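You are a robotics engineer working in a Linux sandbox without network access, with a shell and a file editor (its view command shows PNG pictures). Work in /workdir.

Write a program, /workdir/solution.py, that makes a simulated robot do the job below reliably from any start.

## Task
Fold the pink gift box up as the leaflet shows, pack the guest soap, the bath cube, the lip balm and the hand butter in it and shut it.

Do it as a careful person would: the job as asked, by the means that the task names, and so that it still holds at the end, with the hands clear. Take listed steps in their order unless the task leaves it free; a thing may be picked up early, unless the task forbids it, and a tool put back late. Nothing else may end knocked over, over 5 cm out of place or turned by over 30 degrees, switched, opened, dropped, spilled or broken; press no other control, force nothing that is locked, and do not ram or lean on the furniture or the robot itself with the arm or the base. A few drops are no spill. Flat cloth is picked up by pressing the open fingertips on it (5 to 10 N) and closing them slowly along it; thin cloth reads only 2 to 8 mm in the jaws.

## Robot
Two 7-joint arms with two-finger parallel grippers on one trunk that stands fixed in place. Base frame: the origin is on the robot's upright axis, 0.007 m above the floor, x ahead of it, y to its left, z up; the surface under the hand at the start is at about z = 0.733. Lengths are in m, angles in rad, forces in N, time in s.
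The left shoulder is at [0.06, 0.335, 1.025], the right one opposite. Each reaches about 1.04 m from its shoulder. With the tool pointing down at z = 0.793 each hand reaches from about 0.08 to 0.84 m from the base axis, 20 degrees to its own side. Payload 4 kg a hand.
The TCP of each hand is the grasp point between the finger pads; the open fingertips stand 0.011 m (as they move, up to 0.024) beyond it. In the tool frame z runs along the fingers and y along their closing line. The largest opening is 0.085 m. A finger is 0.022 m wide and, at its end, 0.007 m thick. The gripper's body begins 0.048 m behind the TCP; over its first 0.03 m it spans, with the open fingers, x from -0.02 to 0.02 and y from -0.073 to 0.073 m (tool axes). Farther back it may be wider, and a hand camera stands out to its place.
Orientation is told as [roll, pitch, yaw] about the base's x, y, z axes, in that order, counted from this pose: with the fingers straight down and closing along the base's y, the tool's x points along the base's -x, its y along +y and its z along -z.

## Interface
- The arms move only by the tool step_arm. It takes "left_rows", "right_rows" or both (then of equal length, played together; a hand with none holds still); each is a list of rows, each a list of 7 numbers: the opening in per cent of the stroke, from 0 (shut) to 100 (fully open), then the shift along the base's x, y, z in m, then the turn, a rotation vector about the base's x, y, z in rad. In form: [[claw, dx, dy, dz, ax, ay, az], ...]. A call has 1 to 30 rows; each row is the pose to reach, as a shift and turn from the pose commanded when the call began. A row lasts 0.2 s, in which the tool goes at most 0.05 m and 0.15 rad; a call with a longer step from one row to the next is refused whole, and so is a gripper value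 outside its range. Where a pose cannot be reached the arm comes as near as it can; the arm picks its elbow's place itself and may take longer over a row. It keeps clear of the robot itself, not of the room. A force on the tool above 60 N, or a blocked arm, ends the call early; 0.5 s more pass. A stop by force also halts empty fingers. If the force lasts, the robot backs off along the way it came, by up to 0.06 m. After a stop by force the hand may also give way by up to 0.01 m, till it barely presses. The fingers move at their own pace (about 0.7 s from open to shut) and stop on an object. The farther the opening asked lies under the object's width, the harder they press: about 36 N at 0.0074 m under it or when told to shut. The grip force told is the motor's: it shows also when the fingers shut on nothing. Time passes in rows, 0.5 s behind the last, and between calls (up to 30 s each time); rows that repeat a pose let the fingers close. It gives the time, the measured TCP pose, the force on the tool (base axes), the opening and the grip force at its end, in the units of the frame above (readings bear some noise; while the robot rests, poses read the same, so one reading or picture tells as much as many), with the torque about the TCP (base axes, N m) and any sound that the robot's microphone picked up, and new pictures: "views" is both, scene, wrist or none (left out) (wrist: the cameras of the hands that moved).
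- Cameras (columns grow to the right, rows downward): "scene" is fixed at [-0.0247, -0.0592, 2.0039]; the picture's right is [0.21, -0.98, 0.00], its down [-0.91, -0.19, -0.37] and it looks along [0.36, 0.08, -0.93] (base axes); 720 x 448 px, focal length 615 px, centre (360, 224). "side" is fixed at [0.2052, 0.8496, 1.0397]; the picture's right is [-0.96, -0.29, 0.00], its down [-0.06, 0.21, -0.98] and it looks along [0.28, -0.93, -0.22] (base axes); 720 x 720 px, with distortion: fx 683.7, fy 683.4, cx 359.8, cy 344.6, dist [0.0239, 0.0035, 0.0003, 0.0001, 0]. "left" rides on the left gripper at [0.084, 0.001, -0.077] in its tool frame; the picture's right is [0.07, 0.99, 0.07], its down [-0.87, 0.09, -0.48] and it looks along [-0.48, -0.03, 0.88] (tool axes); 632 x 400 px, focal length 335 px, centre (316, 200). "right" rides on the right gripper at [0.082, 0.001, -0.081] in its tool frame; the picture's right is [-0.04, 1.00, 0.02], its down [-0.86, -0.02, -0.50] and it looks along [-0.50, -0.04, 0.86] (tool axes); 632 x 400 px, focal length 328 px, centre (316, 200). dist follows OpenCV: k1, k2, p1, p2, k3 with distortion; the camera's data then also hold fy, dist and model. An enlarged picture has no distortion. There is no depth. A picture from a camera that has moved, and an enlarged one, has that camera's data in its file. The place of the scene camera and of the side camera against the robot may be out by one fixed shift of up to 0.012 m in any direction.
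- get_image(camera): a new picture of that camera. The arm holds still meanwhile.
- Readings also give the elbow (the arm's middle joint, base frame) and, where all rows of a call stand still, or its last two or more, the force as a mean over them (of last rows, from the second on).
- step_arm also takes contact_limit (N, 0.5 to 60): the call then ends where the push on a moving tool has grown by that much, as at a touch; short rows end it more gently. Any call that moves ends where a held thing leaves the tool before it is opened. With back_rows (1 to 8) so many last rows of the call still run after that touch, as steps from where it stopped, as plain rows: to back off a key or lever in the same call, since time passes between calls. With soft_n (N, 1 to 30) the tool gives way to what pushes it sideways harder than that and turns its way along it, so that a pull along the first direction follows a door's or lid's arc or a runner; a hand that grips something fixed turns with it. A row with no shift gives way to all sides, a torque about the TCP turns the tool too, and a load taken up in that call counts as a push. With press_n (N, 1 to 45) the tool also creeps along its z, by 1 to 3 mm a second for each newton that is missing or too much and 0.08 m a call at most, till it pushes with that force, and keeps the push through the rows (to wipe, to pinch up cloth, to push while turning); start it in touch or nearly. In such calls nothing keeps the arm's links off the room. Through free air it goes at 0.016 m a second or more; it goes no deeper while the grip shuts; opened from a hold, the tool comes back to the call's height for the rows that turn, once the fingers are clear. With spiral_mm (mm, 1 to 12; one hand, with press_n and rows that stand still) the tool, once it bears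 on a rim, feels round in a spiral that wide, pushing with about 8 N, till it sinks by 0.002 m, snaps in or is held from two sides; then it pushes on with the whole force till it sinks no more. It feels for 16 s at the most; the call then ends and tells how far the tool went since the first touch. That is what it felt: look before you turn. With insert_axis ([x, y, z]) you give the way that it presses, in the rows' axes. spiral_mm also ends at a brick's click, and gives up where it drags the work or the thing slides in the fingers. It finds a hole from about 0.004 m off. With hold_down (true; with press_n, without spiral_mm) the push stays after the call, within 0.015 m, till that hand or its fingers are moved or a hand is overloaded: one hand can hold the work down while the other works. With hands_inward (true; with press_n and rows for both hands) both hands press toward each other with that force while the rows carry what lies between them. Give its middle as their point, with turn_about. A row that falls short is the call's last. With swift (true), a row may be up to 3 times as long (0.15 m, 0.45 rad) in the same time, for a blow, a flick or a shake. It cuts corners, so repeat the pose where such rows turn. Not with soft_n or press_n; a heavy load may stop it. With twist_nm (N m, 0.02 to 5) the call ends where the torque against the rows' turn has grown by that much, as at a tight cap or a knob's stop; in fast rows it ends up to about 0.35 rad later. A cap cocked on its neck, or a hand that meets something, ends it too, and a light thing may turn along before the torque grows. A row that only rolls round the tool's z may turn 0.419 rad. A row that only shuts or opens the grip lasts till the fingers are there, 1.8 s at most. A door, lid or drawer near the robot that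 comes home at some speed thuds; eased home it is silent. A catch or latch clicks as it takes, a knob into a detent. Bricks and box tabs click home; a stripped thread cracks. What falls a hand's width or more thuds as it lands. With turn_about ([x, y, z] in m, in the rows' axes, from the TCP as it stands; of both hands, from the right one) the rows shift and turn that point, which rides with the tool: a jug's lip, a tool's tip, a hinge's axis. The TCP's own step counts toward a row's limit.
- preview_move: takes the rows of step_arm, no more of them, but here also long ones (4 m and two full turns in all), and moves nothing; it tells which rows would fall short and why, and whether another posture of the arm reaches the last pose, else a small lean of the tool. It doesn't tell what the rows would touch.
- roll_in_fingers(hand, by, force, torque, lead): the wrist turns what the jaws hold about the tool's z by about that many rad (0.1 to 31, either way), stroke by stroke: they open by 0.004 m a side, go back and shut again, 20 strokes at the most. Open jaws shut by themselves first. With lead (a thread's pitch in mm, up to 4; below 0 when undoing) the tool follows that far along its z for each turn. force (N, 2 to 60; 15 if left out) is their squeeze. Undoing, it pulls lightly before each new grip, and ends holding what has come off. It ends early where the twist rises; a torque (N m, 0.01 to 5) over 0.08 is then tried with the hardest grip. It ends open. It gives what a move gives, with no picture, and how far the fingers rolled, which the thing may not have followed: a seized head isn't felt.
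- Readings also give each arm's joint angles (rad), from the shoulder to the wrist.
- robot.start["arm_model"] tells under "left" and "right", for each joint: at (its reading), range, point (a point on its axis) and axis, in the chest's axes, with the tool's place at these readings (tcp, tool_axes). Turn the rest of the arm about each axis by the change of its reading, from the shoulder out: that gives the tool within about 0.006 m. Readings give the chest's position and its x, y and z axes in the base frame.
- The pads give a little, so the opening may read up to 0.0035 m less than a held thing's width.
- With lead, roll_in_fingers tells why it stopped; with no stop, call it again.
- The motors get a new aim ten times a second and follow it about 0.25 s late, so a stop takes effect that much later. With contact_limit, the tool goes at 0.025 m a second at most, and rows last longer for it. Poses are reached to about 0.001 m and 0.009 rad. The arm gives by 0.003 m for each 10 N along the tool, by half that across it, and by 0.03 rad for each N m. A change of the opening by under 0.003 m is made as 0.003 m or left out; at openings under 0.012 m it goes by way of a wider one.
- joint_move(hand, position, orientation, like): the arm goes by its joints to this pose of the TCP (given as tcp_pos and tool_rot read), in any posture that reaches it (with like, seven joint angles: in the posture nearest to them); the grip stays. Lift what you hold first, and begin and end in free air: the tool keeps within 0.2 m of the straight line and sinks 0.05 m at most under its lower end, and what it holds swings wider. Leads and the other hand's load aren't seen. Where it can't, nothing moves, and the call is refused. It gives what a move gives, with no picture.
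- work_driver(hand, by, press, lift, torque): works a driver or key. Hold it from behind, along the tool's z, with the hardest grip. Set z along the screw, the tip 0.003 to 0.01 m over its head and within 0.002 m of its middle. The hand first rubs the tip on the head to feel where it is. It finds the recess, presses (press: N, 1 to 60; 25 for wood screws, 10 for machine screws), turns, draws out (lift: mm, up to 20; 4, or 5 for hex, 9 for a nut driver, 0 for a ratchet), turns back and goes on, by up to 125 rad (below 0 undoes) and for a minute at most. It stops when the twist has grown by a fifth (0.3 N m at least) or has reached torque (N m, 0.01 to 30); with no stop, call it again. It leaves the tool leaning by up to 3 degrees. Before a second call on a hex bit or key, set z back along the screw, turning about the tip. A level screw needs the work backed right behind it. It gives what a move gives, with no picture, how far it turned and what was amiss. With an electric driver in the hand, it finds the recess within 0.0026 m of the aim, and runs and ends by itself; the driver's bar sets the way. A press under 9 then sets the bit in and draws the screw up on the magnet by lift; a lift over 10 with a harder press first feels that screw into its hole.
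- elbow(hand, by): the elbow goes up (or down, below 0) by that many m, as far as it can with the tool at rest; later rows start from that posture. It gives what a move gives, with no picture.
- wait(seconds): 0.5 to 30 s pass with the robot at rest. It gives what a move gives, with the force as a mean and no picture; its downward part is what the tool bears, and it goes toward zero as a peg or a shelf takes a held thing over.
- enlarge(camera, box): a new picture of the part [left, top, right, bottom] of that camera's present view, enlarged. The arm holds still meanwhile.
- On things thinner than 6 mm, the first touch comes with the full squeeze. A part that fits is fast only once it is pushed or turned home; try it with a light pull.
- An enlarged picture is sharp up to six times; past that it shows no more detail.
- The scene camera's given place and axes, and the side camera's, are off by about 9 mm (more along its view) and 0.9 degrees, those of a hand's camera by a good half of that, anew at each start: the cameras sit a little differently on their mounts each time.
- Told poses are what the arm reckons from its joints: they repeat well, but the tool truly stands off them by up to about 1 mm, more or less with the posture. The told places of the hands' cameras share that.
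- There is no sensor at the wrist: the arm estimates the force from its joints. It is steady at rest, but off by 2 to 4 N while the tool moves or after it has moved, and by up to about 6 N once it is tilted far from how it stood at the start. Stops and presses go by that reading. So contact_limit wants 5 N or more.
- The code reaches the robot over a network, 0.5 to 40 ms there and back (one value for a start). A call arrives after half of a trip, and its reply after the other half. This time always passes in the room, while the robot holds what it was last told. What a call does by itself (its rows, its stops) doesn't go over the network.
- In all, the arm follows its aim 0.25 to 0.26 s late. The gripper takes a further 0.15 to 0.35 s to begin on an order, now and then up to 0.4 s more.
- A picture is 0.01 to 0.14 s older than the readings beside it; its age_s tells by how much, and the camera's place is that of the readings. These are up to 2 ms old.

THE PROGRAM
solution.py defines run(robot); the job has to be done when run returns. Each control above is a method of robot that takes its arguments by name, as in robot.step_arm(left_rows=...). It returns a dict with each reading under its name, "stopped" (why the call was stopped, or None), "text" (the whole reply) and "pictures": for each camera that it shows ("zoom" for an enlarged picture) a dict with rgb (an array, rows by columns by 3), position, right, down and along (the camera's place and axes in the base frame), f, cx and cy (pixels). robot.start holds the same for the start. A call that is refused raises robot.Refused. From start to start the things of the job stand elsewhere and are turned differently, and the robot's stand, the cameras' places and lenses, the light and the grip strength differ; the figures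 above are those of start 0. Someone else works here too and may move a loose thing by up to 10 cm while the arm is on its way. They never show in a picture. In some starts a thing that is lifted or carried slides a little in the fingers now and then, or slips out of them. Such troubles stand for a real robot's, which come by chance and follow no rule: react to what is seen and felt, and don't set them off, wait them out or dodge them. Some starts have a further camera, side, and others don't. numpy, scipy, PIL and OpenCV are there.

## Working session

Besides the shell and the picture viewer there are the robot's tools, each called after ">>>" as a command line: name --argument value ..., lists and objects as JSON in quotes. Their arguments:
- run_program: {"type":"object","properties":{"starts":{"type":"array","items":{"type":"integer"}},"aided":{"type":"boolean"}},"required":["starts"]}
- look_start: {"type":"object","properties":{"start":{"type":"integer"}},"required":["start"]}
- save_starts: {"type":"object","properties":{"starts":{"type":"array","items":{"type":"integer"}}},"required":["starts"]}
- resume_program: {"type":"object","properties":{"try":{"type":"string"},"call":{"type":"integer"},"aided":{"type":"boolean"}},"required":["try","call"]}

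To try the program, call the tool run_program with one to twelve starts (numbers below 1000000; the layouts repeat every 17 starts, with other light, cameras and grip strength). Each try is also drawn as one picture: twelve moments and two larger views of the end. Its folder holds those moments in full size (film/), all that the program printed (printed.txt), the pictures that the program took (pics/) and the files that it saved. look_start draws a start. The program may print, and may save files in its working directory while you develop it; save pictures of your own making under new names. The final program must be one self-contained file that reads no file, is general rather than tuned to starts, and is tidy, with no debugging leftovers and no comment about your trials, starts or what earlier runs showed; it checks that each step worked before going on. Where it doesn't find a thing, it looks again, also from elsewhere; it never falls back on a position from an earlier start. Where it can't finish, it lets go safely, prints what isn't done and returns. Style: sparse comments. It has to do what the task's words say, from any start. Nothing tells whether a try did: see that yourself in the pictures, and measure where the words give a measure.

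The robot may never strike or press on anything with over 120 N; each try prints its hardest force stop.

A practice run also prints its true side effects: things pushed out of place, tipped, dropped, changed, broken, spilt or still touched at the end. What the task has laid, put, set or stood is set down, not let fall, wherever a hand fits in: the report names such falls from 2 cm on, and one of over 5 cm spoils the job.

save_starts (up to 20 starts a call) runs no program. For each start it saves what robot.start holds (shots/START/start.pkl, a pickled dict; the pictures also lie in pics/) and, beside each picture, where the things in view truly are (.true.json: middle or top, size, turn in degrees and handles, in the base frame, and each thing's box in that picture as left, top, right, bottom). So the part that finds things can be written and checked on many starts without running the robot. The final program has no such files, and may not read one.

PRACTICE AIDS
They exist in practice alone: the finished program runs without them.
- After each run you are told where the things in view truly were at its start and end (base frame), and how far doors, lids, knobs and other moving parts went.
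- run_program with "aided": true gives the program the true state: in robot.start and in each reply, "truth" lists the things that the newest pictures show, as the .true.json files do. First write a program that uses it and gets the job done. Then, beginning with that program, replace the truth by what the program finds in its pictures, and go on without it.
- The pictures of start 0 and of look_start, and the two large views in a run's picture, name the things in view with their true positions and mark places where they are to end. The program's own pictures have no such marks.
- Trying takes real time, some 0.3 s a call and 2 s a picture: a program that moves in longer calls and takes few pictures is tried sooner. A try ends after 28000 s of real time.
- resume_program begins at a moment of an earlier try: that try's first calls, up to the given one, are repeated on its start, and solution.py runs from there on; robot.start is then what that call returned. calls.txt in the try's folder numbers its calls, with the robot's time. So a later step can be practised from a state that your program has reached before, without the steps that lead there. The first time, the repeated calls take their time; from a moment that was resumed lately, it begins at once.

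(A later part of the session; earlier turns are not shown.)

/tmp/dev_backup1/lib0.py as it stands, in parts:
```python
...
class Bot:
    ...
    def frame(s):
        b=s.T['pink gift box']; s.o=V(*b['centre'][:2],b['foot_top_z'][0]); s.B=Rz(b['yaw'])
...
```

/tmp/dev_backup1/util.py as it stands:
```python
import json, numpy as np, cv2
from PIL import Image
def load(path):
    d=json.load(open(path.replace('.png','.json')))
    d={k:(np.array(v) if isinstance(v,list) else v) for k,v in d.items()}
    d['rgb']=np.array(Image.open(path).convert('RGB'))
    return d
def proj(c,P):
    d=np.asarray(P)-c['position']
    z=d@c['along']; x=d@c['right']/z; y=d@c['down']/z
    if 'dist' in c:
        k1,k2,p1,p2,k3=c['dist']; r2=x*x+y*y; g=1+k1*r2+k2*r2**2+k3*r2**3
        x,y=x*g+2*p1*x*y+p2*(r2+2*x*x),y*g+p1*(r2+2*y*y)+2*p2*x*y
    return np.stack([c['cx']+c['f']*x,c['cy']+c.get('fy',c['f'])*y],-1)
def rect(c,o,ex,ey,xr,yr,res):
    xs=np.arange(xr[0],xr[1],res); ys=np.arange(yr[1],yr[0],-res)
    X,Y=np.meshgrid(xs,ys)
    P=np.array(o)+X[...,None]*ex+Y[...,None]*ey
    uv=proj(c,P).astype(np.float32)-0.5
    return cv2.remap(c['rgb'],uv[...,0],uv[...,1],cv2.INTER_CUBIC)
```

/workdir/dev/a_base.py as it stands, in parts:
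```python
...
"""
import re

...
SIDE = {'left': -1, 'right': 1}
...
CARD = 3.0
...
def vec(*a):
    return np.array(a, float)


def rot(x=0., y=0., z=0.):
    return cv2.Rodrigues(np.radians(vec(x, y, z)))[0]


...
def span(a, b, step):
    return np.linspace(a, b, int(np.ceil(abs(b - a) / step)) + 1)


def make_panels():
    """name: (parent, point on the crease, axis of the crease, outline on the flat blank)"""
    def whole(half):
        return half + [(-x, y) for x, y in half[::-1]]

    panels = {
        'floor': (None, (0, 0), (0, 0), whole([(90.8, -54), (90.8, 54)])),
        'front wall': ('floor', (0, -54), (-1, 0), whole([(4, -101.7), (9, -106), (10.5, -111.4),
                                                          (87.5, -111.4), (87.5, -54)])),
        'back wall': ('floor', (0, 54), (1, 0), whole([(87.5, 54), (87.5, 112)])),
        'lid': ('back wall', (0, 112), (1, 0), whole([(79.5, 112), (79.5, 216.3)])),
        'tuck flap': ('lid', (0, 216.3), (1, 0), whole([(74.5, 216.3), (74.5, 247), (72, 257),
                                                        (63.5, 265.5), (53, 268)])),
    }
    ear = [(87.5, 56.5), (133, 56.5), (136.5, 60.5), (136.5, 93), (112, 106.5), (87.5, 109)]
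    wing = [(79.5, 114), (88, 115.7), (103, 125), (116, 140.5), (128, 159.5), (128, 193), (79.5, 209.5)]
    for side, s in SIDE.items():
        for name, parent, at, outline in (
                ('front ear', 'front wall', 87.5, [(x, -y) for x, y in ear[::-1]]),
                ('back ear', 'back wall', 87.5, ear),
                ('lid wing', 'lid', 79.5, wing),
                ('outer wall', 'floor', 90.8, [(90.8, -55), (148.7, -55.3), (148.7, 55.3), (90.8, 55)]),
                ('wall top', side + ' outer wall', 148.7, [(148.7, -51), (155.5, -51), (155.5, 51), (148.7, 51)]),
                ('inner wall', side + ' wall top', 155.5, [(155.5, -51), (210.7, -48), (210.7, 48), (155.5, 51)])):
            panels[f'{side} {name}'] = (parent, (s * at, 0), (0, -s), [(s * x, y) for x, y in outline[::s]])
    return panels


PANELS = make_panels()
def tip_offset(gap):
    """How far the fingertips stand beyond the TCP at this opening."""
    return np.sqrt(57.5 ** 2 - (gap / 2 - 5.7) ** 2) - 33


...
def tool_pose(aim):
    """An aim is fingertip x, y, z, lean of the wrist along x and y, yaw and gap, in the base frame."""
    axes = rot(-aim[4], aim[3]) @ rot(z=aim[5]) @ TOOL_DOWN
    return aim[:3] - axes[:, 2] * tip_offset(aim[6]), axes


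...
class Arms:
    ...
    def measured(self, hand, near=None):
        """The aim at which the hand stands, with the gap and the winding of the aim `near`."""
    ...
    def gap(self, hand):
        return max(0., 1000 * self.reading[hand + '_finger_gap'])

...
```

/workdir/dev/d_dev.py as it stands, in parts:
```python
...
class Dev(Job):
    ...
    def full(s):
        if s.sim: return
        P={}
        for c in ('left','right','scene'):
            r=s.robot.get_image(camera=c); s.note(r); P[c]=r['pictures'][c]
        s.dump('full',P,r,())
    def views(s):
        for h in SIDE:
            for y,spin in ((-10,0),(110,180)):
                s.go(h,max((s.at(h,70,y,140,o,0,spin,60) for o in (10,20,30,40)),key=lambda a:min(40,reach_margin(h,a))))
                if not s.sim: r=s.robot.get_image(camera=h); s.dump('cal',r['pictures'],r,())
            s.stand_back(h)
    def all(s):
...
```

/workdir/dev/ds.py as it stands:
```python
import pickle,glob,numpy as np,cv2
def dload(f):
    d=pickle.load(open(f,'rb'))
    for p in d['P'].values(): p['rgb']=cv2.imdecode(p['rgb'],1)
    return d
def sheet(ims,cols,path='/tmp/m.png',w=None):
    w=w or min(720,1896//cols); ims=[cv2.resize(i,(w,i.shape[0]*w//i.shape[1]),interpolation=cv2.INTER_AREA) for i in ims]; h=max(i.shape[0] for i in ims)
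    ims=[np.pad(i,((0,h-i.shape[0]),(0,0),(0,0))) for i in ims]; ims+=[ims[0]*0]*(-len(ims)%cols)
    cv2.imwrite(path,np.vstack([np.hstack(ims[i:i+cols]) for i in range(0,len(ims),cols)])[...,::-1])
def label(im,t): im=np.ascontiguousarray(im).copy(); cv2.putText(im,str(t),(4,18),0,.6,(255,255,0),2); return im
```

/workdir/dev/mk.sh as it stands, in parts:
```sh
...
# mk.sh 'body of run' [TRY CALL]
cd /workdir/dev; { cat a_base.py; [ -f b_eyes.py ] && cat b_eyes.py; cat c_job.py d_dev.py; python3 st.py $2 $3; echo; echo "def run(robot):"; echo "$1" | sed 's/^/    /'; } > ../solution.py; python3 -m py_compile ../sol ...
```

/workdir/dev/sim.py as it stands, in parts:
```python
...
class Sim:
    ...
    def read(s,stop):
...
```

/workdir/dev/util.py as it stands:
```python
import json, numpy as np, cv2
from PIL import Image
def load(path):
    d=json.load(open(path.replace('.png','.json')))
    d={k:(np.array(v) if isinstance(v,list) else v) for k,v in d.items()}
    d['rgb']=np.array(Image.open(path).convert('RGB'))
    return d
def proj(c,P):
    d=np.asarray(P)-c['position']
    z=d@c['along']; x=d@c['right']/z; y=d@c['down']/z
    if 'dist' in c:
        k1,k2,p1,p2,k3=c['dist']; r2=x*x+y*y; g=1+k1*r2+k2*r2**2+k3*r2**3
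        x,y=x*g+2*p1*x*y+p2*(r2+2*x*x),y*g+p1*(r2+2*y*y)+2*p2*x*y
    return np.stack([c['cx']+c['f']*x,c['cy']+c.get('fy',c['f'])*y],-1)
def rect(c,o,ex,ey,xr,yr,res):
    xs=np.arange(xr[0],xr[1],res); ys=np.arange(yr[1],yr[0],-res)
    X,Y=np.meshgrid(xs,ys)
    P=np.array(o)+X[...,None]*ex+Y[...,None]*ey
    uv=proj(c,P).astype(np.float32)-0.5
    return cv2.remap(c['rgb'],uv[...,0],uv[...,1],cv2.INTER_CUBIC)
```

```bash
cd /workdir/dev; ls ../runs | tail -12; ls ../runs/039_start5 | head -80 | tr '\n' ' '; ls ../shots | tr '\n' ' '; python3 - <<'E'
from ds import *
import glob
for f in sorted(glob.glob('../runs/039_start5/d*.pkl')):
    d=pickle.load(open(f,'rb')); print(f[-8:-4],d['kind'],d['fn'],d['a'],list(d['P']))
print({k:(v if k!='rgb' else 0) for k,v in d['P']['scene'].items()})
print({k:(v if k!='rgb' else 0) for k,v in d['P']['left'].items()})
print(d['T'].keys()); print(d['T']['pink gift box'],d['T']['lid'],d['T']['guest soap'])
E
```

```text
035_start0
036_start0
037_start14
037_start3
037_start5
038_start14
039_start11
039_start17
039_start20
039_start5
039_start6
039_start9
calls.txt d001.pkl d002.pkl d003.pkl d004.pkl d005.pkl d006.pkl d007.pkl d008.pkl d009.pkl d010.pkl d011.pkl d012.pkl d013.pkl d014.pkl d015.pkl d016.pkl d017.pkl d018.pkl d019.pkl d020.pkl d021.pkl d022.pkl d023.pkl d024.pkl d025.pkl d026.pkl d027.pkl d028.pkl d029.pkl d030.pkl d031.pkl d032.pkl d033.pkl d034.pkl d035.pkl d036.pkl d037.pkl d038.pkl d039.pkl d040.pkl d041.pkl d042.pkl d043.pkl d044.pkl d045.pkl d046.pkl d047.pkl d048.pkl d049.pkl d050.pkl d051.pkl d052.pkl d053.pkl d054.pkl d055.pkl d056.pkl d057.pkl d058.pkl film film.png log.txt pics printed.txt solution.py states.txt 0 1 10 11 12 13 14 15 16 17 18 19 2 3 4 5 6 7 8 9 d001 full all () ['left', 'right', 'scene']
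d002 full all () ['left', 'right', 'scene']
d003 full all () ['left', 'right', 'scene']
d004 cal all () ['left']
d005 cal all () ['left']
d006 cal all () ['right']
d007 cal all () ['right']
d008 look break_back_crease ('floor',) ['left', 'right']
d009 look raise_front_wall ('front wall', 'back wall') ['left', 'right']
d010 look raise_front_wall ('front wall', 'back wall') ['left', 'right']
d011 look raise_back_wall ('back wall',) ['left', 'right']
d012 look pinch_front_wall ('front wall',) ['left', 'right']
d013 look fold_back_ear ('back wall', 'right front ear', 'right back ear') ['left', 'right']
d014 look fold_sides ('front wall',) ['left', 'right']
d015 look pinch_front_wall ('front wall',) ['left', 'right']
d016 look fold_back_ear ('back wall', 'left front ear', 'left back ear') ['left', 'right']
d017 look right_back_wall ('back wall',) ['left', 'right']
d018 look lift_side ('left outer wall',) ['left', 'right']
d019 look crease_side ('left outer wall',) ['left', 'right']
d020 look fold_sides ('front wall',) ['left', 'right']
d021 look pinch_front_wall ('front wall',) ['left', 'right']
d022 look lift_side ('right outer wall',) ['left', 'right']
d023 look fold_sides () ['left', 'right']
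d024 look lift_side ('left outer wall',) ['left', 'right']
d025 look fold_sides () ['left', 'right']
d026 gift pack ('guest soap',) ['right']
d027 gift pack ('guest soap',) ['right']
d028 look pack () ['left', 'right']
d029 look pack () ['left', 'right']
d030 look pack () ['left', 'right']
d031 gift pack ('bath cube',) ['right']
d032 gift pack ('bath cube',) ['right']
d033 look pack () ['left', 'right']
d034 look pack () ['left', 'right']
d035 look pack () ['left', 'right']
d036 gift pack ('lip balm',) ['right']
d037 gift pack ('lip balm',) ['right']
d038 look pack () ['left', 'right']
d039 look pack () ['left', 'right']
d040 look pack () ['left', 'right']
d041 gift pack ('hand butter',) ['right']
d042 gift pack ('hand butter',) ['right']
d043 look pack () ['left', 'right']
d044 look pack () ['left', 'right']
d045 look pack () ['left', 'right']
d046 full rest () ['left', 'right', 'scene']
d047 look pinch_front_wall ('front wall',) ['left', 'right']
d048 look fold_tuck_flap ('tuck flap',) ['left', 'right']
d049 look fold_wing ('right lid wing',) ['left', 'right']
d050 look shut () ['left', 'right']
d051 look pinch_front_wall ('front wall',) ['left', 'right']
d052 look fold_wing ('left lid wing',) ['left', 'right']
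d053 look shut () ['left', 'right']
d054 look hold_box () ['left', 'right']
d055 look lower_lid ('lid', 'tuck flap') ['left', 'right']
d056 look tuck_lid_in ('lid',) ['left', 'right']
d057 look shut ('lid',) ['left', 'right']
d058 full rest () ['left', 'right', 'scene']
{'position': array([0.2138, 0.3832, 2.0273]), 'right': array([-0.8985, -0.439 ,  0.    ]), 'down': array([-0.4068,  0.8326, -0.376 ]), 'along': array([ 0.165 , -0.3378, -0.9266]), 'f': 615.4, 'cx': 360.0, 'cy': 224.0, 'age_s': 0.066, 'rgb': 0}
{'position': array([0.4501, 0.2218, 1.054 ]), 'right': array([-0.9999,  0.0071,  0.0119]), 'down': array([ 0.0026,  0.9397, -0.342 ]), 'along': array([-0.0136, -0.342 , -0.9396]), 'f': 335.7, 'cx': 316.0, 'cy': 200.0, 'age_s': 0.024, 'rgb': 0}
dict_keys(['pink gift box', 'guest soap', 'inside', 'bath cube', 'lip balm', 'hand butter', 'gift tray', 'front wall', 'left front ear', 'left outer wall', 'back wall', 'right front ear', 'right outer wall', 'left wall top', 'left back ear', 'right wall top', 'left lid wing', 'right inner wall', 'left inner wall', 'lid', 'right back ear', 'right lid wing', 'tuck flap', 'leaflet'])
{'name': 'pink gift box', 'centre': [0.474, 0.048, 0.741], 'size': [0.181, 0.108, 0.003], 'yaw': -86.0, 'tilt': 0, 'foot_top_z': [0.739, 0.742]} {'name': 'pink gift box lid', 'centre': [0.474, 0.048, 0.797], 'moves': 'turns', 'axis': [0.06, -1.0, 0.0], 'pivot': [0.526, 0.051, 0.799], 'now': 91.3, 'shut_open': [90.0, 0.0]} {'name': 'guest soap', 'centre': [0.475, -0.26, 0.753], 'size': [0.061, 0.039, 0.019], 'yaw': 12.0, 'tilt': 0, 'foot_top_z': [0.743, 0.762]}
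```

```bash
cd /workdir/dev; python3 - <<'E'
from ds import *
ims=[]
for i in (1,2,3):
    d=dload('../runs/039_start5/d%03d.pkl'%i)
    for c in ('left','scene','right'): ims.append(label(d['P'][c]['rgb'],f'{i} {c}'))
sheet(ims,3)
E
```

```text
(no output)
```

View /tmp/m.png

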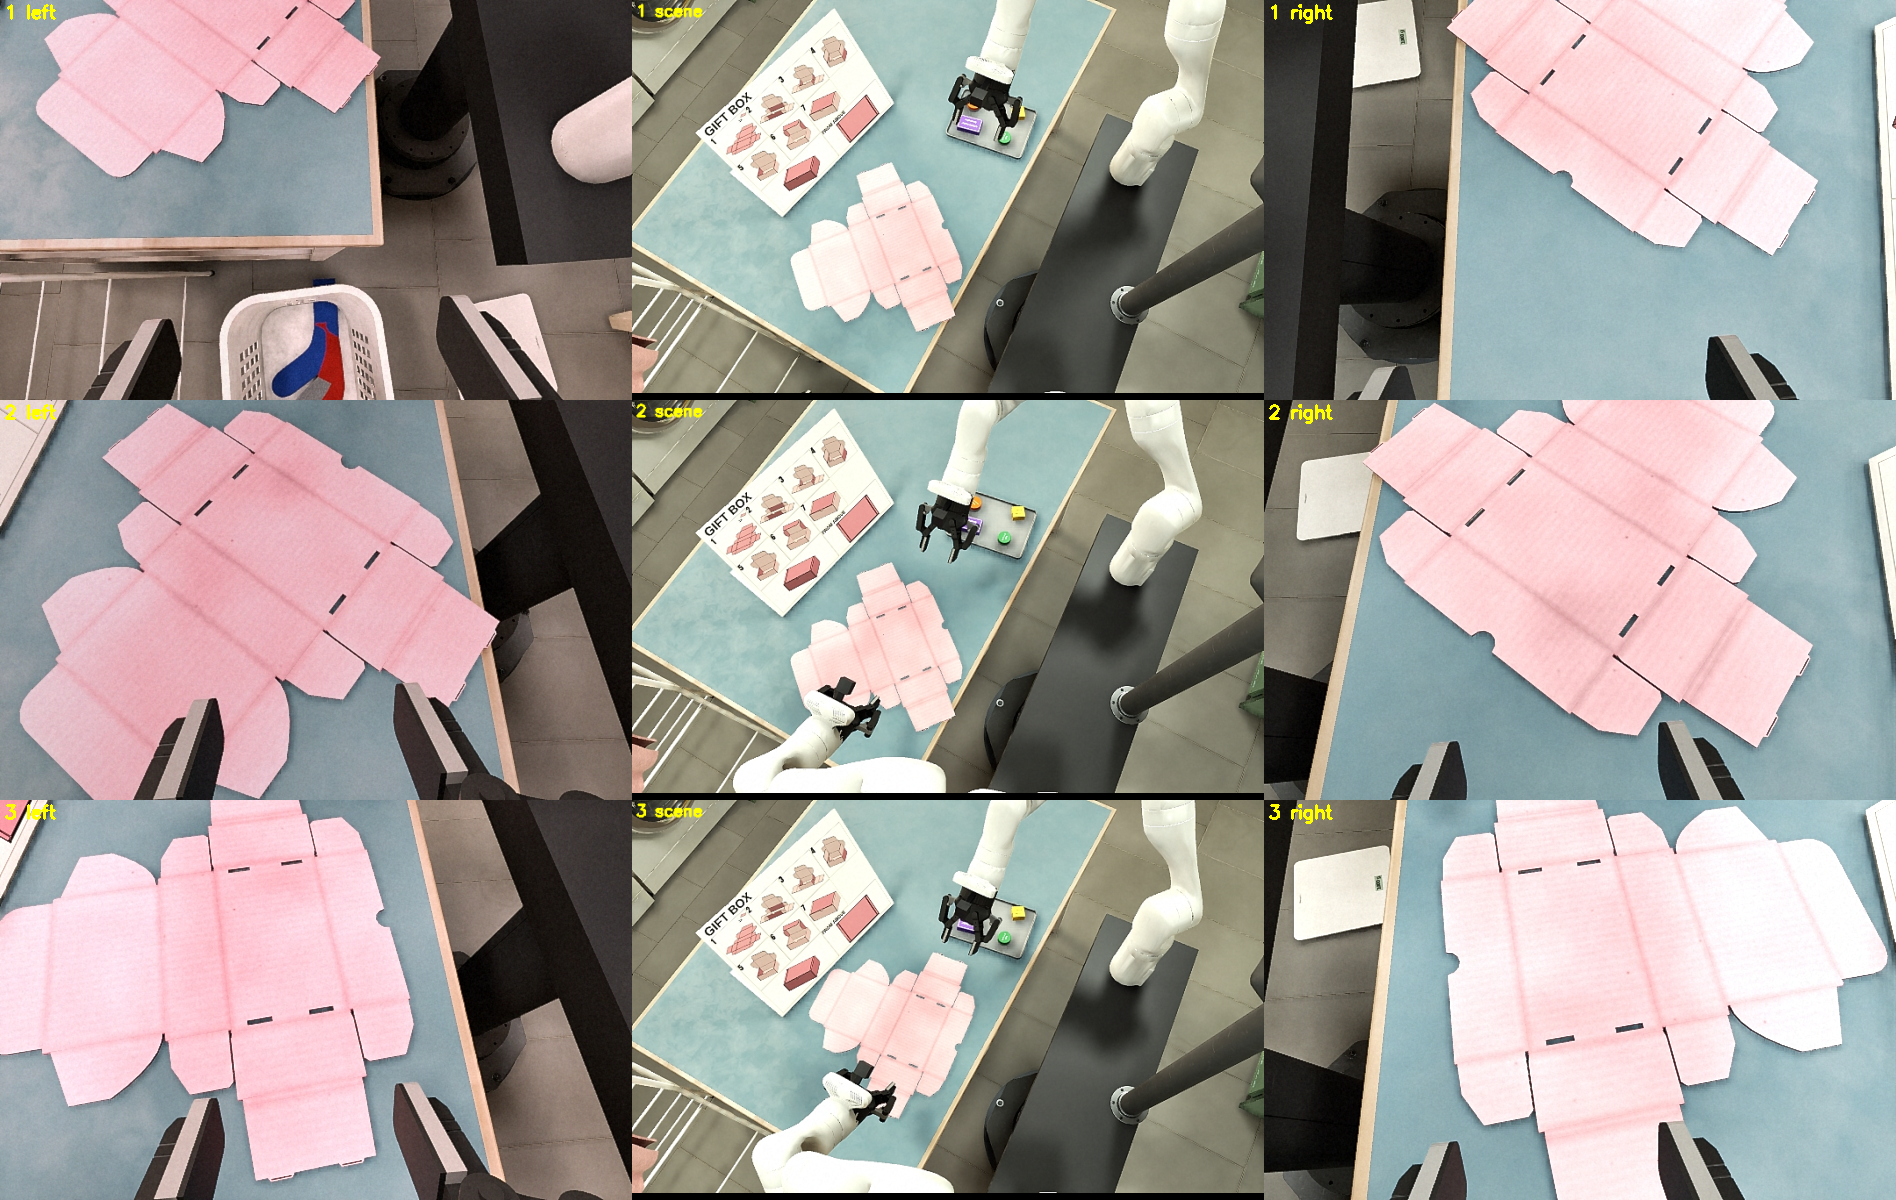

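```bash
cd /workdir/dev; python3 - <<'E'
from ds import *
ims=[]
for i in range(8,26):
    d=dload('../runs/039_start11/d%03d.pkl'%i)
    for c in ('left','right'): ims.append(label(d['P'][c]['rgb'],f'{i} {c} {d["fn"]}'))
sheet(ims,6)
E
```

```text
(no output)
```

View /tmp/m.png

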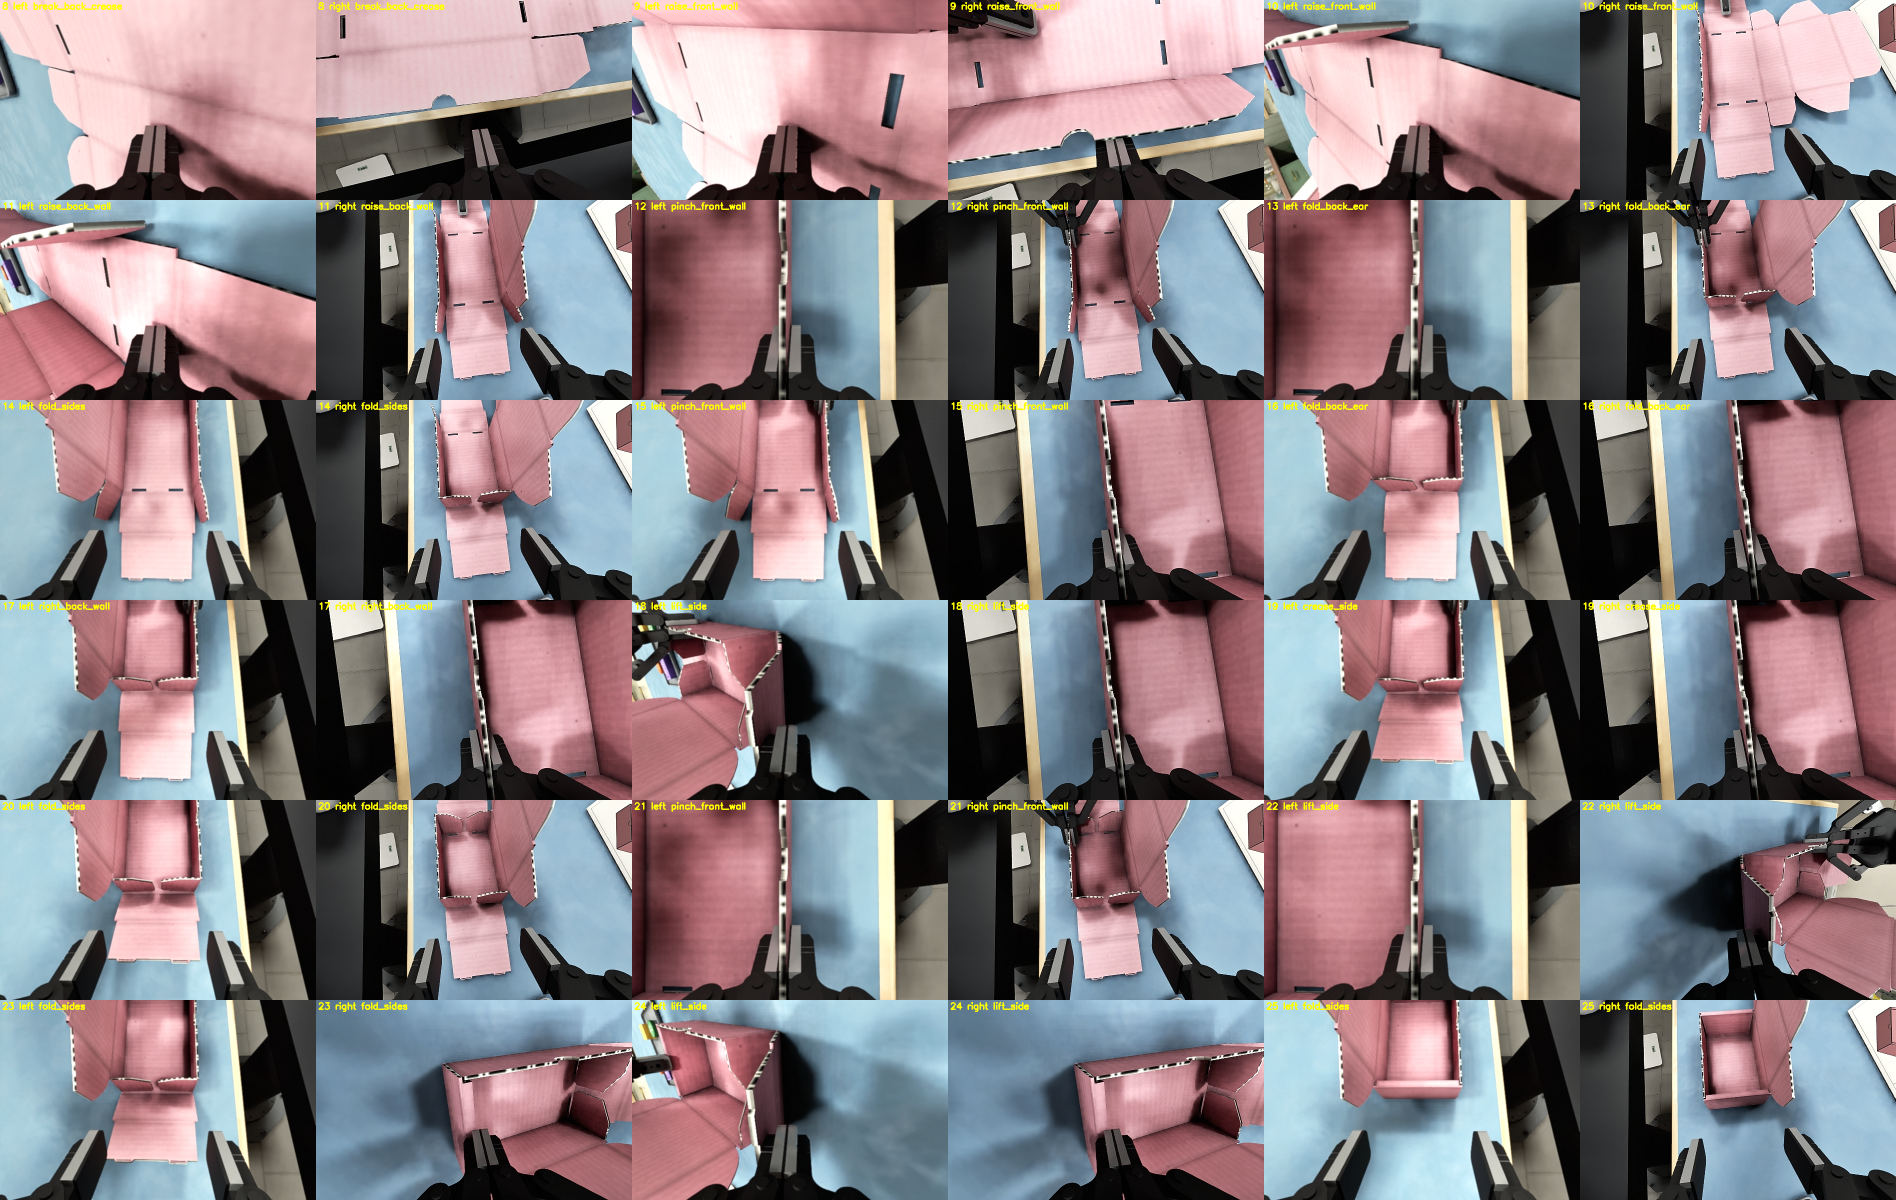

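```bash
cd /workdir/dev; python3 - <<'E'
import pickle,glob,json,numpy as np
for s in range(20):
    d=pickle.load(open(f'../shots/{s}/start.pkl','rb'))
    T={}
    for f in glob.glob(f'../shots/{s}/pics/*.true.json'):
        j=json.load(open(f)); j=j if isinstance(j,list) else j.get('things',j)
        for t in j: T[t['name']]=t
    b=T['pink gift box']
    print(s,{c:(round(p['f']),p['rgb'].shape[1],'dist' in p) for c,p in d['pictures'].items() if c!='side'},np.round(d['pictures']['scene']['position'],2),b['centre'],b['yaw'],T.get('leaflet',{}).get('centre'))
from ds import *
from util import *
d=dload('../runs/039_start5/d003.pkl'); b=d['T']['pink gift box']; print(b)
a=np.radians(b['yaw']); ex=np.array([np.cos(a),np.sin(a),0]); ey=np.array([-np.sin(a),np.cos(a),0])
o=np.array(b['centre'])+(0,0,.0015)
ims=[rect(d['P'][c],o,ex,ey,(-.11,.11),(-.07,.07),.00025) for c in ('left','right')]
sheet(ims,2,w=880)
E
```

```text
0 {'scene': (615, 720, False), 'right': (328, 632, False), 'left': (335, 632, False)} [-0.02 -0.06  2.  ] [0.401, 0.168, 0.735] -143.0 None
1 {'scene': (433, 720, False), 'right': (371, 632, False), 'left': (361, 632, False)} [0.17 0.01 1.72] [0.464, 0.179, 0.736] -106.0 None
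2 {'scene': (615, 720, False), 'right': (332, 632, False), 'left': (322, 632, False)} [ 0.23 -0.01  2.11] [0.387, 0.213, 0.742] -94.0 [0.776, 0.133, 0.874]
3 {'scene': (615, 720, False), 'right': (385, 632, False), 'left': (364, 632, False)} [-0.05 -0.09  2.06] [0.373, 0.164, 0.744] -39.0 [0.749, 0.03, 0.876]
4 {'scene': (415, 720, False), 'right': (372, 632, False), 'left': (350, 632, False)} [0.25 0.02 1.79] [0.412, 0.23, 0.741] -106.0 None
5 {'scene': (615, 720, False), 'right': (388, 632, False), 'left': (336, 632, False)} [0.21 0.38 2.03] [0.489, 0.091, 0.741] -42.0 None
6 {'scene': (496, 720, False), 'right': (361, 632, False), 'left': (315, 632, False)} [0.25 0.25 1.8 ] [0.412, 0.363, 0.749] -58.0 None
7 {'scene': (407, 720, False), 'right': (346, 632, False), 'left': (322, 632, False)} [ 0.2  -0.09  1.7 ] [0.441, 0.19, 0.735] -94.0 None
8 {'scene': (615, 720, False), 'right': (341, 632, False), 'left': (320, 632, False)} [-0.    0.13  2.03] [0.416, 0.238, 0.751] -68.0 None
9 {'scene': (428, 720, False), 'right': (340, 632, False), 'left': (363, 632, False)} [0.22 0.   1.71] [0.396, 0.293, 0.744] -102.0 None
10 {'scene': (425, 720, False), 'right': (336, 632, False), 'left': (368, 632, False)} [ 0.16 -0.01  1.73] [0.375, 0.281, 0.738] -109.0 None
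11 {'scene': (428, 720, False), 'right': (315, 632, False), 'left': (395, 632, False)} [0.59 0.15 1.72] [0.363, 0.053, 0.746] -114.0 None
12 {'scene': (402, 720, False), 'right': (382, 632, False), 'left': (374, 632, False)} [ 0.24 -0.01  1.73] [0.413, 0.28, 0.743] -69.0 None
13 {'scene': (614, 720, False), 'right': (386, 632, False), 'left': (333, 632, False)} [ 0.1  -0.14  2.02] [0.422, 0.133, 0.746] -91.0 None
14 {'scene': (420, 720, False), 'right': (361, 632, False), 'left': (380, 632, False)} [0.18 0.02 1.75] [0.316, 0.218, 0.748] -101.0 None
15 {'scene': (410, 720, False), 'right': (368, 632, False), 'left': (368, 632, False)} [ 0.2  -0.19  1.69] [0.441, 0.157, 0.751] -76.0 None
16 {'scene': (454, 720, False), 'right': (359, 632, False), 'left': (359, 632, False)} [0.49 0.13 1.76] [0.409, 0.134, 0.74] -137.0 None
17 {'scene': (507, 720, False), 'right': (334, 632, False), 'left': (396, 632, False)} [0.23 0.05 1.73] [0.401, 0.168, 0.735] -143.0 None
18 {'scene': (409, 720, False), 'right': (334, 632, False), 'left': (341, 632, False)} [ 0.2  -0.1   1.71] [0.464, 0.179, 0.736] -106.0 None
19 {'scene': (563, 720, False), 'right': (320, 632, False), 'left': (344, 632, False)} [0.1  0.07 1.72] [0.387, 0.213, 0.742] -94.0 [0.776, 0.133, 0.874]
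{'name': 'pink gift box', 'centre': [0.473, 0.051, 0.741], 'size': [0.181, 0.108, 0.003], 'yaw': -87.0, 'tilt': 0, 'foot_top_z': [0.739, 0.742]}
```

View /tmp/m.png

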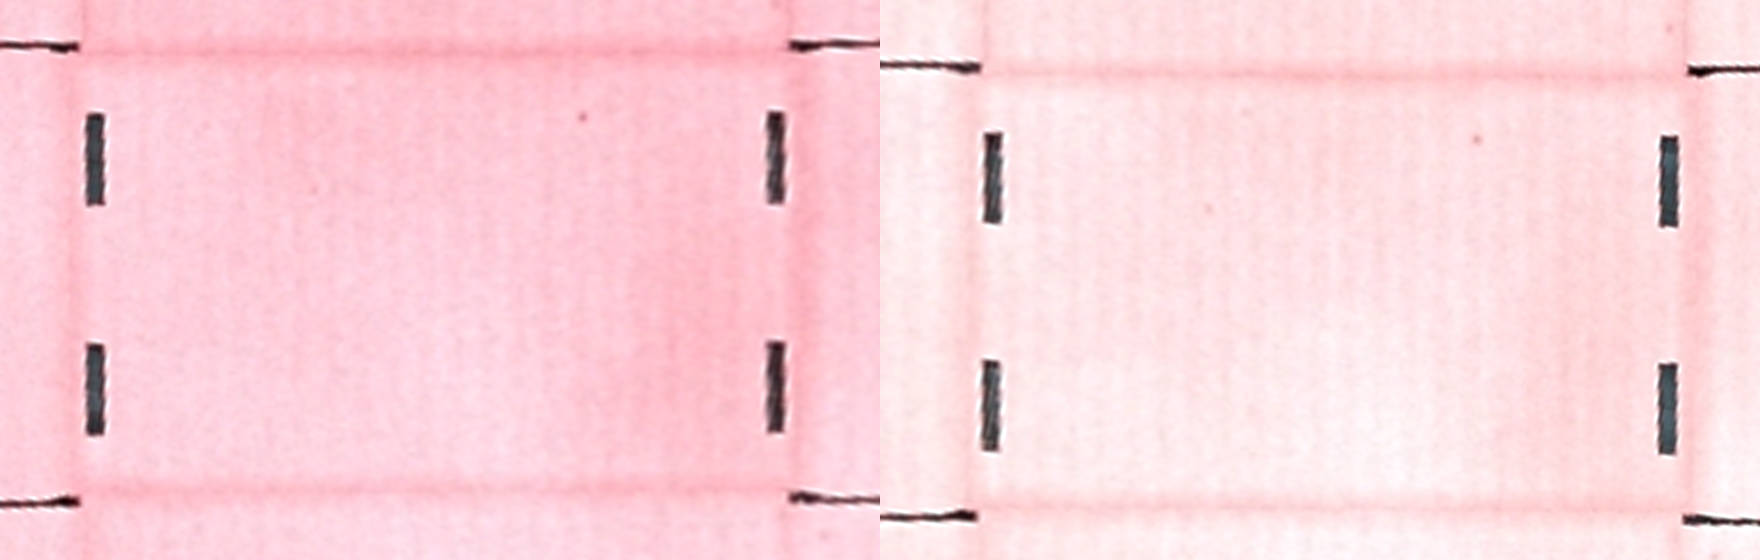

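```bash
cd /workdir/dev; mkdir -p old; cp a_base.py c_job.py d_dev.py old/
python3 - <<'E'
s=open('a_base.py').read()
s=s.replace("""'floor': (None, (0, 0), (0, 0), whole""","""'floor': ('table', (0, 54), (-1, 0), whole""")
s=s.replace("""'back wall': ('floor', (0, 54)""","""'back wall': ('table', (0, 54)""")
open('a_base.py','w').write(s)
E
grep -n "PANELS" sim.py | head
cat > b_eyes.py <<'E'


def draw_blank():
    """Which panel lies where on the flat blank, in cells of half a mm from (-220, -120)."""
    cells = np.full((800, 880), -1, np.int32)
    for i, (*_, outline) in enumerate(PANELS.values()):
        cv2.fillPoly(cells, [np.int32(np.add(outline, (220, 120)) * 2)], i)
    return cells


BLANK = draw_blank()


def panel_at(places):
    column, row = np.moveaxis(np.clip((places + (220, 120)) * 2, 0, (879, 799)).astype(int), -1, 0)
    return BLANK[row, column]


def make_marks():
    """Points round all panels and slots: their panel, place and outward direction, and which are on cuts or slots."""
    loops = [(i, outline, False) for i, (*_, outline) in enumerate(PANELS.values())]
    loops += [(0, np.add([(-2.4, -11.5), (-2.4, 11.5), (2.4, 11.5), (2.4, -11.5)], (x, y)), True)
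              for x in (-84.8, 84.8) for y in (-28.6, 28.6)]
    marks = []
    for panel, loop, slot in loops:
        for a, b in zip(np.array(loop), np.roll(loop, -1, 0)):
            length = np.linalg.norm(b - a)
            out = vec(b[1] - a[1], a[0] - b[0]) / length
            for place in np.linspace(a, b, 2 * int(np.ceil(length / 7)) + 1)[1::2]:
                marks.append((panel, (*place, 0), (*out, 0), slot or panel_at(place + out) < 0, slot))
    return SimpleNamespace(**dict(zip(('panel', 'place', 'out', 'cut', 'slot'), map(np.array, zip(*marks)))))


MARKS = make_marks()


def panel_frames(box):
    """For each panel, the 4x4 matrix from the middle layer of the flat blank to the base frame."""
    frames = {'table': np.eye(4)}
    frames['table'][:3] = np.c_[rot(z=box['yaw']), (box['x'], box['y'], box['z'] + CARD / 2)]
    for name, (parent, point, axis, _) in PANELS.items():
        turn, point = rot(*vec(*axis) * box[name]), vec(*point, 0)
        frames[name] = frames[parent] @ np.vstack([np.c_[turn, point - turn @ point], (0, 0, 0, 1)])
    return np.array([frames[name] for name in PANELS])


def carried(frames, points):
    return np.einsum('nij,nj->ni', frames[:, :3, :3], points) + frames[:, :3, 3]


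def first_hit(frames, eye, points):
    """How far behind each point the line of sight first meets the card."""
    start = np.einsum('kji,kj->ki', frames[:, :3, :3], eye - frames[:, :3, 3])[:, None]
    distance = np.linalg.norm(points - eye, axis=1)
    way = (points - eye) / distance[:, None] @ frames[:, :3, :3]
    run = (vec(-1.4, 1.4)[:, None, None] - start[..., 2]) / (way[..., 2] + 1e-12)
    hit = panel_at(start[..., :2] + run[..., None] * way[..., :2]) == np.arange(len(frames))[:, None]
    return np.where(hit & (run > 0), run, np.inf).min((0, 1)) - distance


class View:
    """A picture with its camera, corrected by `trim`, and the balls that stand for the hands in it."""

    def __init__(self, camera, picture, trim, balls):
        self.camera, self.picture, self.balls = camera, picture, balls
        self.rgb = cv2.GaussianBlur(np.float32(picture['rgb']), (0, 0), .7)
        red, green, blue = cv2.split(self.rgb)
        self.pink = red - green - np.maximum(0, green - blue)
        self.mount(trim)

    def mount(self, trim):
        axes = np.array([self.picture[k] for k in ('right', 'down', 'along')])
        self.eye = 1000 * vec(*self.picture['position']) + trim[:3] @ axes
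        self.axes = rot(*trim[3:]) @ axes

    def project(self, points):
        seen = (points - self.eye) @ self.axes.T
        middle = vec(self.picture['cx'], self.picture['cy']) - .5
        return middle + self.picture['f'] * seen[..., :2] / np.maximum(seen[..., 2:], 1)

    def shows(self, points):
        """Whether the points lie in the picture, with no hand in front of them."""
        pixels = self.project(points)
        way, to_ball = points - self.eye, self.balls[:, :3] - self.eye
        along, square = way @ to_ball.T, (way ** 2).sum(1)[:, None]
        part = np.clip(along / square, 0, 1)
        clear = (to_ball ** 2).sum(1) - 2 * part * along + part ** 2 * square > self.balls[:, 3] ** 2
        return clear.all(1) & (pixels > 4).all(1) & (pixels < vec(*self.pink.shape[::-1]) - 5).all(1)

    def sample(self, image, pixels, border=cv2.BORDER_CONSTANT):
        return cv2.remap(image, np.float32(pixels), None, cv2.INTER_LINEAR, borderMode=border)

    def edges(self, frames, panels=None):
        """The marks at which this view should show pink giving way to the table or to a cut edge."""
        chosen = np.isin(MARKS.panel, [i for i, name in enumerate(PANELS) if panels is None or name in panels])
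        own = frames[MARKS.panel]
        facing = np.einsum('ni,ni->n', own[:, :3, 2], self.eye - own[:, :3, 3])
        local = MARKS.place + np.outer(np.sign(facing), (0, 0, CARD / 2))
        i = np.flatnonzero(chosen & (abs(facing) > 2) & self.shows(carried(own, local)))
        own, local, out = own[i], local[i], MARKS.out[i]
        points = carried(own, local)
        pixels = self.project(points)
        normal = (self.project(carried(own, local + np.cross(out, (0, 0, 1)))) - pixels)[:, ::-1] * (1, -1)
        normal /= np.linalg.norm(normal, axis=1)[:, None] + 1e-9
        slope = ((self.project(carried(own, local + out)) - pixels) * normal).sum(1)
        normal *= np.sign(slope)[:, None]
        rim = ((self.project(carried(own, local * (1, 1, -1))) - pixels) * normal).sum(1).clip(0)
        scale = self.picture['f'] / ((points - self.eye) @ self.axes[2])
        across = normal @ self.axes[:2] / scale[:, None]
        inside, on_rim, beyond = (first_hit(frames, self.eye, points + across * np.reshape(px, (-1, 1)))
                                  for px in (-2.5, np.minimum(rim, 2), rim + 3))
        bare = np.isinf(beyond)
        keep = (first_hit(frames, self.eye, points) > -2) & np.isfinite(inside) & (
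            bare | (on_rim > -5) & (abs(slope) > .15) & (MARKS.slot[i] | MARKS.cut[i] & (rim > 2)))
        found = dict(panel=MARKS.panel[i], local=local, points=points, pixels=pixels, normal=normal, scale=scale,
                     across=across, bare=bare)
        return SimpleNamespace(**{key: value[keep] for key, value in found.items()})

    def misses(self, edges, reach):
        """How many pixels outward of each edge the pink truly ends; infinite if not within `reach` mm."""
        if not len(edges.scale):
            return np.zeros(0)
        limit = np.minimum(1.5 + reach * edges.scale, 45)
        steps = np.arange(-int(limit.max()) - 2, int(limit.max()) + 3)
        line = self.sample(self.pink, edges.pixels[:, None] + steps[:, None] * edges.normal[:, None], cv2.BORDER_REPLICATE)
        inside, outside, drop = line[:, :-4], line[:, 4:], line[:, :-2] - line[:, 2:]
        before, here, after = drop[:, :-2], drop[:, 1:-1], drop[:, 2:]
        ends = (here >= before) & (here > after) & (inside - outside > 12) & (outside < .5 * inside) & (inside > -8)
        miss = steps[2:-2] + (after - before) / np.maximum(2 * (2 * here - before - after), 1e-6)
        miss = np.where(ends & (abs(miss) < limit[:, None]), miss, np.inf)
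        return miss[np.arange(len(miss)), abs(miss).argmin(1)]


def with_children(names):
    names = set(names)
    for name, (parent, *_) in PANELS.items():
        if parent in names:
            names.add(name)
    return names


def agreement(views, box, panels=None, reach=1.):
    """How many of the box's edge points are seen where they should be, and how many there are."""
    frames = panel_frames(box)
    misses = np.concatenate([view.misses(view.edges(frames, panels), reach) for view in views])
    return np.isfinite(misses).sum(), len(misses)


def fit_box(views, box, leeway, panels=None, reaches=(12, 8, 5, 3, 2), trims=None):
    """Fits the values named in `leeway`, and the cameras' `trims` if given, to the edges in the views."""
    box, trims = dict(box), trims or {}
    spread = np.r_[list(leeway.values()), [4, 4, 5, .5, .5, .5] * len(trims)]
    total = np.concatenate([np.zeros(len(leeway)), *trims.values()])
    for reach in reaches:
        frames = panel_frames(box)
        nudged = [panel_frames({**box, name: box[name] + .1}) for name in leeway]
        rows, misses, noise, width = [], [], [], []
        for view in views:
            edges = view.edges(frames, panels)
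            miss = view.misses(edges, reach)
            moved = [view.project(carried(other[edges.panel], edges.local)) for other in nudged]
            for camera, trim in trims.items():
                for nudge in np.eye(6) * .1 * (camera == view.camera):
                    view.mount(trims[view.camera] + nudge)
                    moved.append(view.project(edges.points))
            found = np.isfinite(miss)
            rows.append(10 * ((np.array(moved) - edges.pixels) * edges.normal).sum(2).T[found])
            misses.append(miss[found])
            noise.append(2 * np.hypot(1, edges.scale[found]))
            width.append(.5 + reach / 4 * edges.scale[found])
        rows, misses, noise, width = map(np.concatenate, (rows, misses, noise, width))
        change = np.zeros(len(total))
        for _ in range(4):
            weighted = rows.T / (noise ** 2 * (1 + ((misses - rows @ change) / width) ** 2))
            change = np.linalg.solve(weighted @ rows + np.diag(spread ** -2.), weighted @ misses - total / spread ** 2)
        total += change
        for name, by in zip(leeway, change):
            box[name] += by
        for trim, by in zip(trims.values(), change[len(leeway):].reshape(-1, 6)):
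            trim += by
        for view in views if trims else ():
            view.mount(trims[view.camera])
    return box


def scan_crease(views, box, name, low, high):
    """The angle of this crease that the views bear out best, with a leaning to the expected one."""
    def score(angle):
        seen, count = agreement(views, {**box, name: angle}, with_children([name]), 2.)
        return seen - .4 * count - .03 * abs(angle - box[name])

    return max(span(low, high, 2 if name in ('floor', 'back wall', 'lid') else 4), key=score)


def hand_balls(aim, whole):
    """Rows of x, y, z and radius that cover the fingers, and with `whole` also the hand and forearm."""
    tip, half = tip_offset(aim[6]), aim[6] / 2
    balls = [(0, s * (half + y), tip - z, r) for s in (-1, 1)
             for y, z, r in ((4, 8, 15), (8, 25, 18), (14, 45, 24), (24, 70, 28))]
    if whole:
        balls += [(0, 0, -90, 48), (0, 0, -150, 55), (0, 0, -220, 55), (0, 0, -290, 60), (75, 0, -100, 45)]
    place, axes = tool_pose(aim)
    return np.array([(*(place + axes @ ball[:3]), ball[3]) for ball in balls])
E
sed -i 's/^import re$/import re\nfrom types import SimpleNamespace/' a_base.py
cat > pe.py <<'E'
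import sys,time,glob
from ds import *
exec(open('a_base.py').read()+open('b_eyes.py').read())
def short(n): return ''.join('G' if w=='wing' else w[0] for w in n.split())
def views_of(d,trims,cams=None):
    class R: start=d['r']
    A=Arms(R); aims={h:A.measured(h,vec(0,0,0,0,0,0,A.gap(h))) for h in SIDE}
    return [View(c,p,trims[c],np.vstack([hand_balls(aims[h],h!=c) for h in SIDE])) for c,p in d['P'].items() if cams is None or c in cams]
def truth(d):
    T=d['T']; b=T['pink gift box']; box={n:T[n]['now'] if n in T else 0. for n in PANELS}
    box.update(x=b['centre'][0]*1000,y=b['centre'][1]*1000,z=d['origin'][2]+.5,yaw=b['yaw'])
    if d['fn']=='break_back_crease':
        box['floor']=box['back wall']; box['back wall']=0; o=rot(z=b['yaw'])@vec(0,-54*(1-np.cos(np.radians(box['floor']))),0); box['x']+=o[0]; box['y']+=o[1]
    return box
def draw(v,box,z=1):
    im=cv2.resize(np.asarray(v.picture['rgb']),None,fx=z,fy=z,interpolation=cv2.INTER_CUBIC); e=v.edges(panel_frames(box)); m=v.misses(e,1.)
    for p,n,k in zip(e.pixels,e.normal,m):
        cv2.circle(im,tuple(np.int32(((p+.5)*z-.5)*16).tolist()),24,(0,255,0) if np.isfinite(k) else (255,0,0),-1,cv2.LINE_AA,4)
    return im
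def calib(run,pr=True):
    trims={c:np.zeros(6) for c in ('left','right','scene')}
    ds=[dload(f'../runs/{run}/d%03d.pkl'%i) for i in range(3,8)]
    V=sum([views_of(d,trims) for d in ds],[]); t=truth(ds[0]); b=dict(t,x=t['x']+3,y=t['y']-2,yaw=t['yaw']+1)
    t0=time.time(); b=fit_box(V,b,dict(x=20,y=20,z=.7,yaw=5),reaches=(20,12,8,5,3,2,2),trims=trims)
    if pr: print(run,{k:round(b[k]-t[k],2) for k in ('x','y','z','yaw')},[agreement([v],b) for v in V],round(time.time()-t0,1)); [print(c,t.round(2)) for c,t in trims.items()]
    return b,trims,V
if __name__=='__main__':
    for s in (11,17,6,9,20,5): b,trims,V=calib(f'039_start{s}')
    sheet([draw(v,b) for v in V],3)
E
python3 pe.py 2>&1 | sed 's/np.int64//g; s/np.float64//g'
```

```text
35:            par,p,ax,out=PANELS[n]; p=vec(*p,0)/1000; out=np.array(out,float)
41:            return f'<body name="{n}" pos="{S(p-pp)}" {"" if par else "euler=%s0 0 -90%s"%(chr(34),chr(34))}>{j}<geom name="{short(n)}" type="mesh" mesh="{n}" density="170" friction="{muc}" contype="1" conaffinity="7"/>'+''.join(body(c,p) for c in PANELS if PANELS[c][0]==n)+'</body>'
48:        <contact>{''.join(f'<exclude body1="floor" body2="{n}"/>' for n in PANELS if 'ear' in n)}</contact><equality>{H[0][1]}{H[1][1]}</equality><actuator>{H[0][2]}{H[1][2]}</actuator></mujoco>'''
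039_start11 {'x': (-0.58), 'y': (-0.52), 'z': (-0.46), 'yaw': (0.14)} [((133), 144), ((241), 248), ((259), 274), ((110), 134), ((104), 170), ((199), 208), ((179), 195)] 0.3
left [ 3.35 -2.09  8.54  0.12 -0.31 -0.53]
right [-6.79  0.16  8.15 -0.61 -0.38 -0.06]
scene [ 2.100e-01  1.240e+00  2.044e+01 -1.000e-02  4.000e-01  3.000e-01]
039_start17 {'x': (-0.3), 'y': (-0.92), 'z': (-1.08), 'yaw': (0.61)} [((199), 209), ((182), 192), ((240), 258), ((171), 192), ((147), 184), ((118), 172), ((162), 175)] 0.3
left [ 1.1  -3.31 -6.38 -0.08 -0.05  0.22]
right [-6.29  0.09 -7.87  0.29  0.22  0.08]
scene [-1.55 -1.48  3.07 -0.46  0.19  0.1 ]
039_start6 {'x': (-0.61), 'y': (0.57), 'z': (-0.92), 'yaw': (-0.37)} [((214), 238), ((179), 191), ((252), 261), ((199), 209), ((156), 189), ((157), 178), ((145), 158)] 0.3
left [ 3.18 -2.73  4.44 -0.01 -0.3  -0.35]
right [ 0.26  4.93  6.23 -0.02  0.18 -0.2 ]
scene [-3.5  -0.33 11.81 -0.24  0.42 -0.26]
039_start9 {'x': (-0.55), 'y': (-0.3), 'z': (-0.46), 'yaw': (0.36)} [((219), 223), ((213), 236), ((148), 235), ((165), 178), ((147), 170), ((202), 212), ((173), 183)] 0.3
left [ 1.76 -4.24  2.27 -0.    0.17  0.43]
right [ 0.76  2.15 -5.57 -0.06  0.35  0.26]
scene [ 3.93 -0.55 12.19  0.51 -0.91 -0.35]
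039_start20 {'x': (-0.24), 'y': (0.6), 'z': (-0.44), 'yaw': (0.3)} [((211), 224), ((178), 193), ((247), 257), ((176), 190), ((170), 180), ((175), 188), ((154), 172)] 0.3
left [ 6.26  1.68 -0.06  0.05  0.27  0.12]
right [-0.86  5.55  4.93  0.38 -0.22 -0.33]
scene [-0.41  0.95  5.78  0.39 -0.12 -0.41]
039_start5 {'x': (0.44), 'y': (-0.67), 'z': (-0.86), 'yaw': (0.04)} [((217), 233), ((223), 235), ((158), 248), ((188), 203), ((171), 191), ((183), 213), ((112), 168)] 0.3
left [-1.31 -0.53  9.01 -0.31 -0.18 -0.13]
right [ 2.49 -2.77  5.6   0.12 -0.21  0.57]
scene [-2.5   0.76 11.22  0.7   0.4  -0.27]
```

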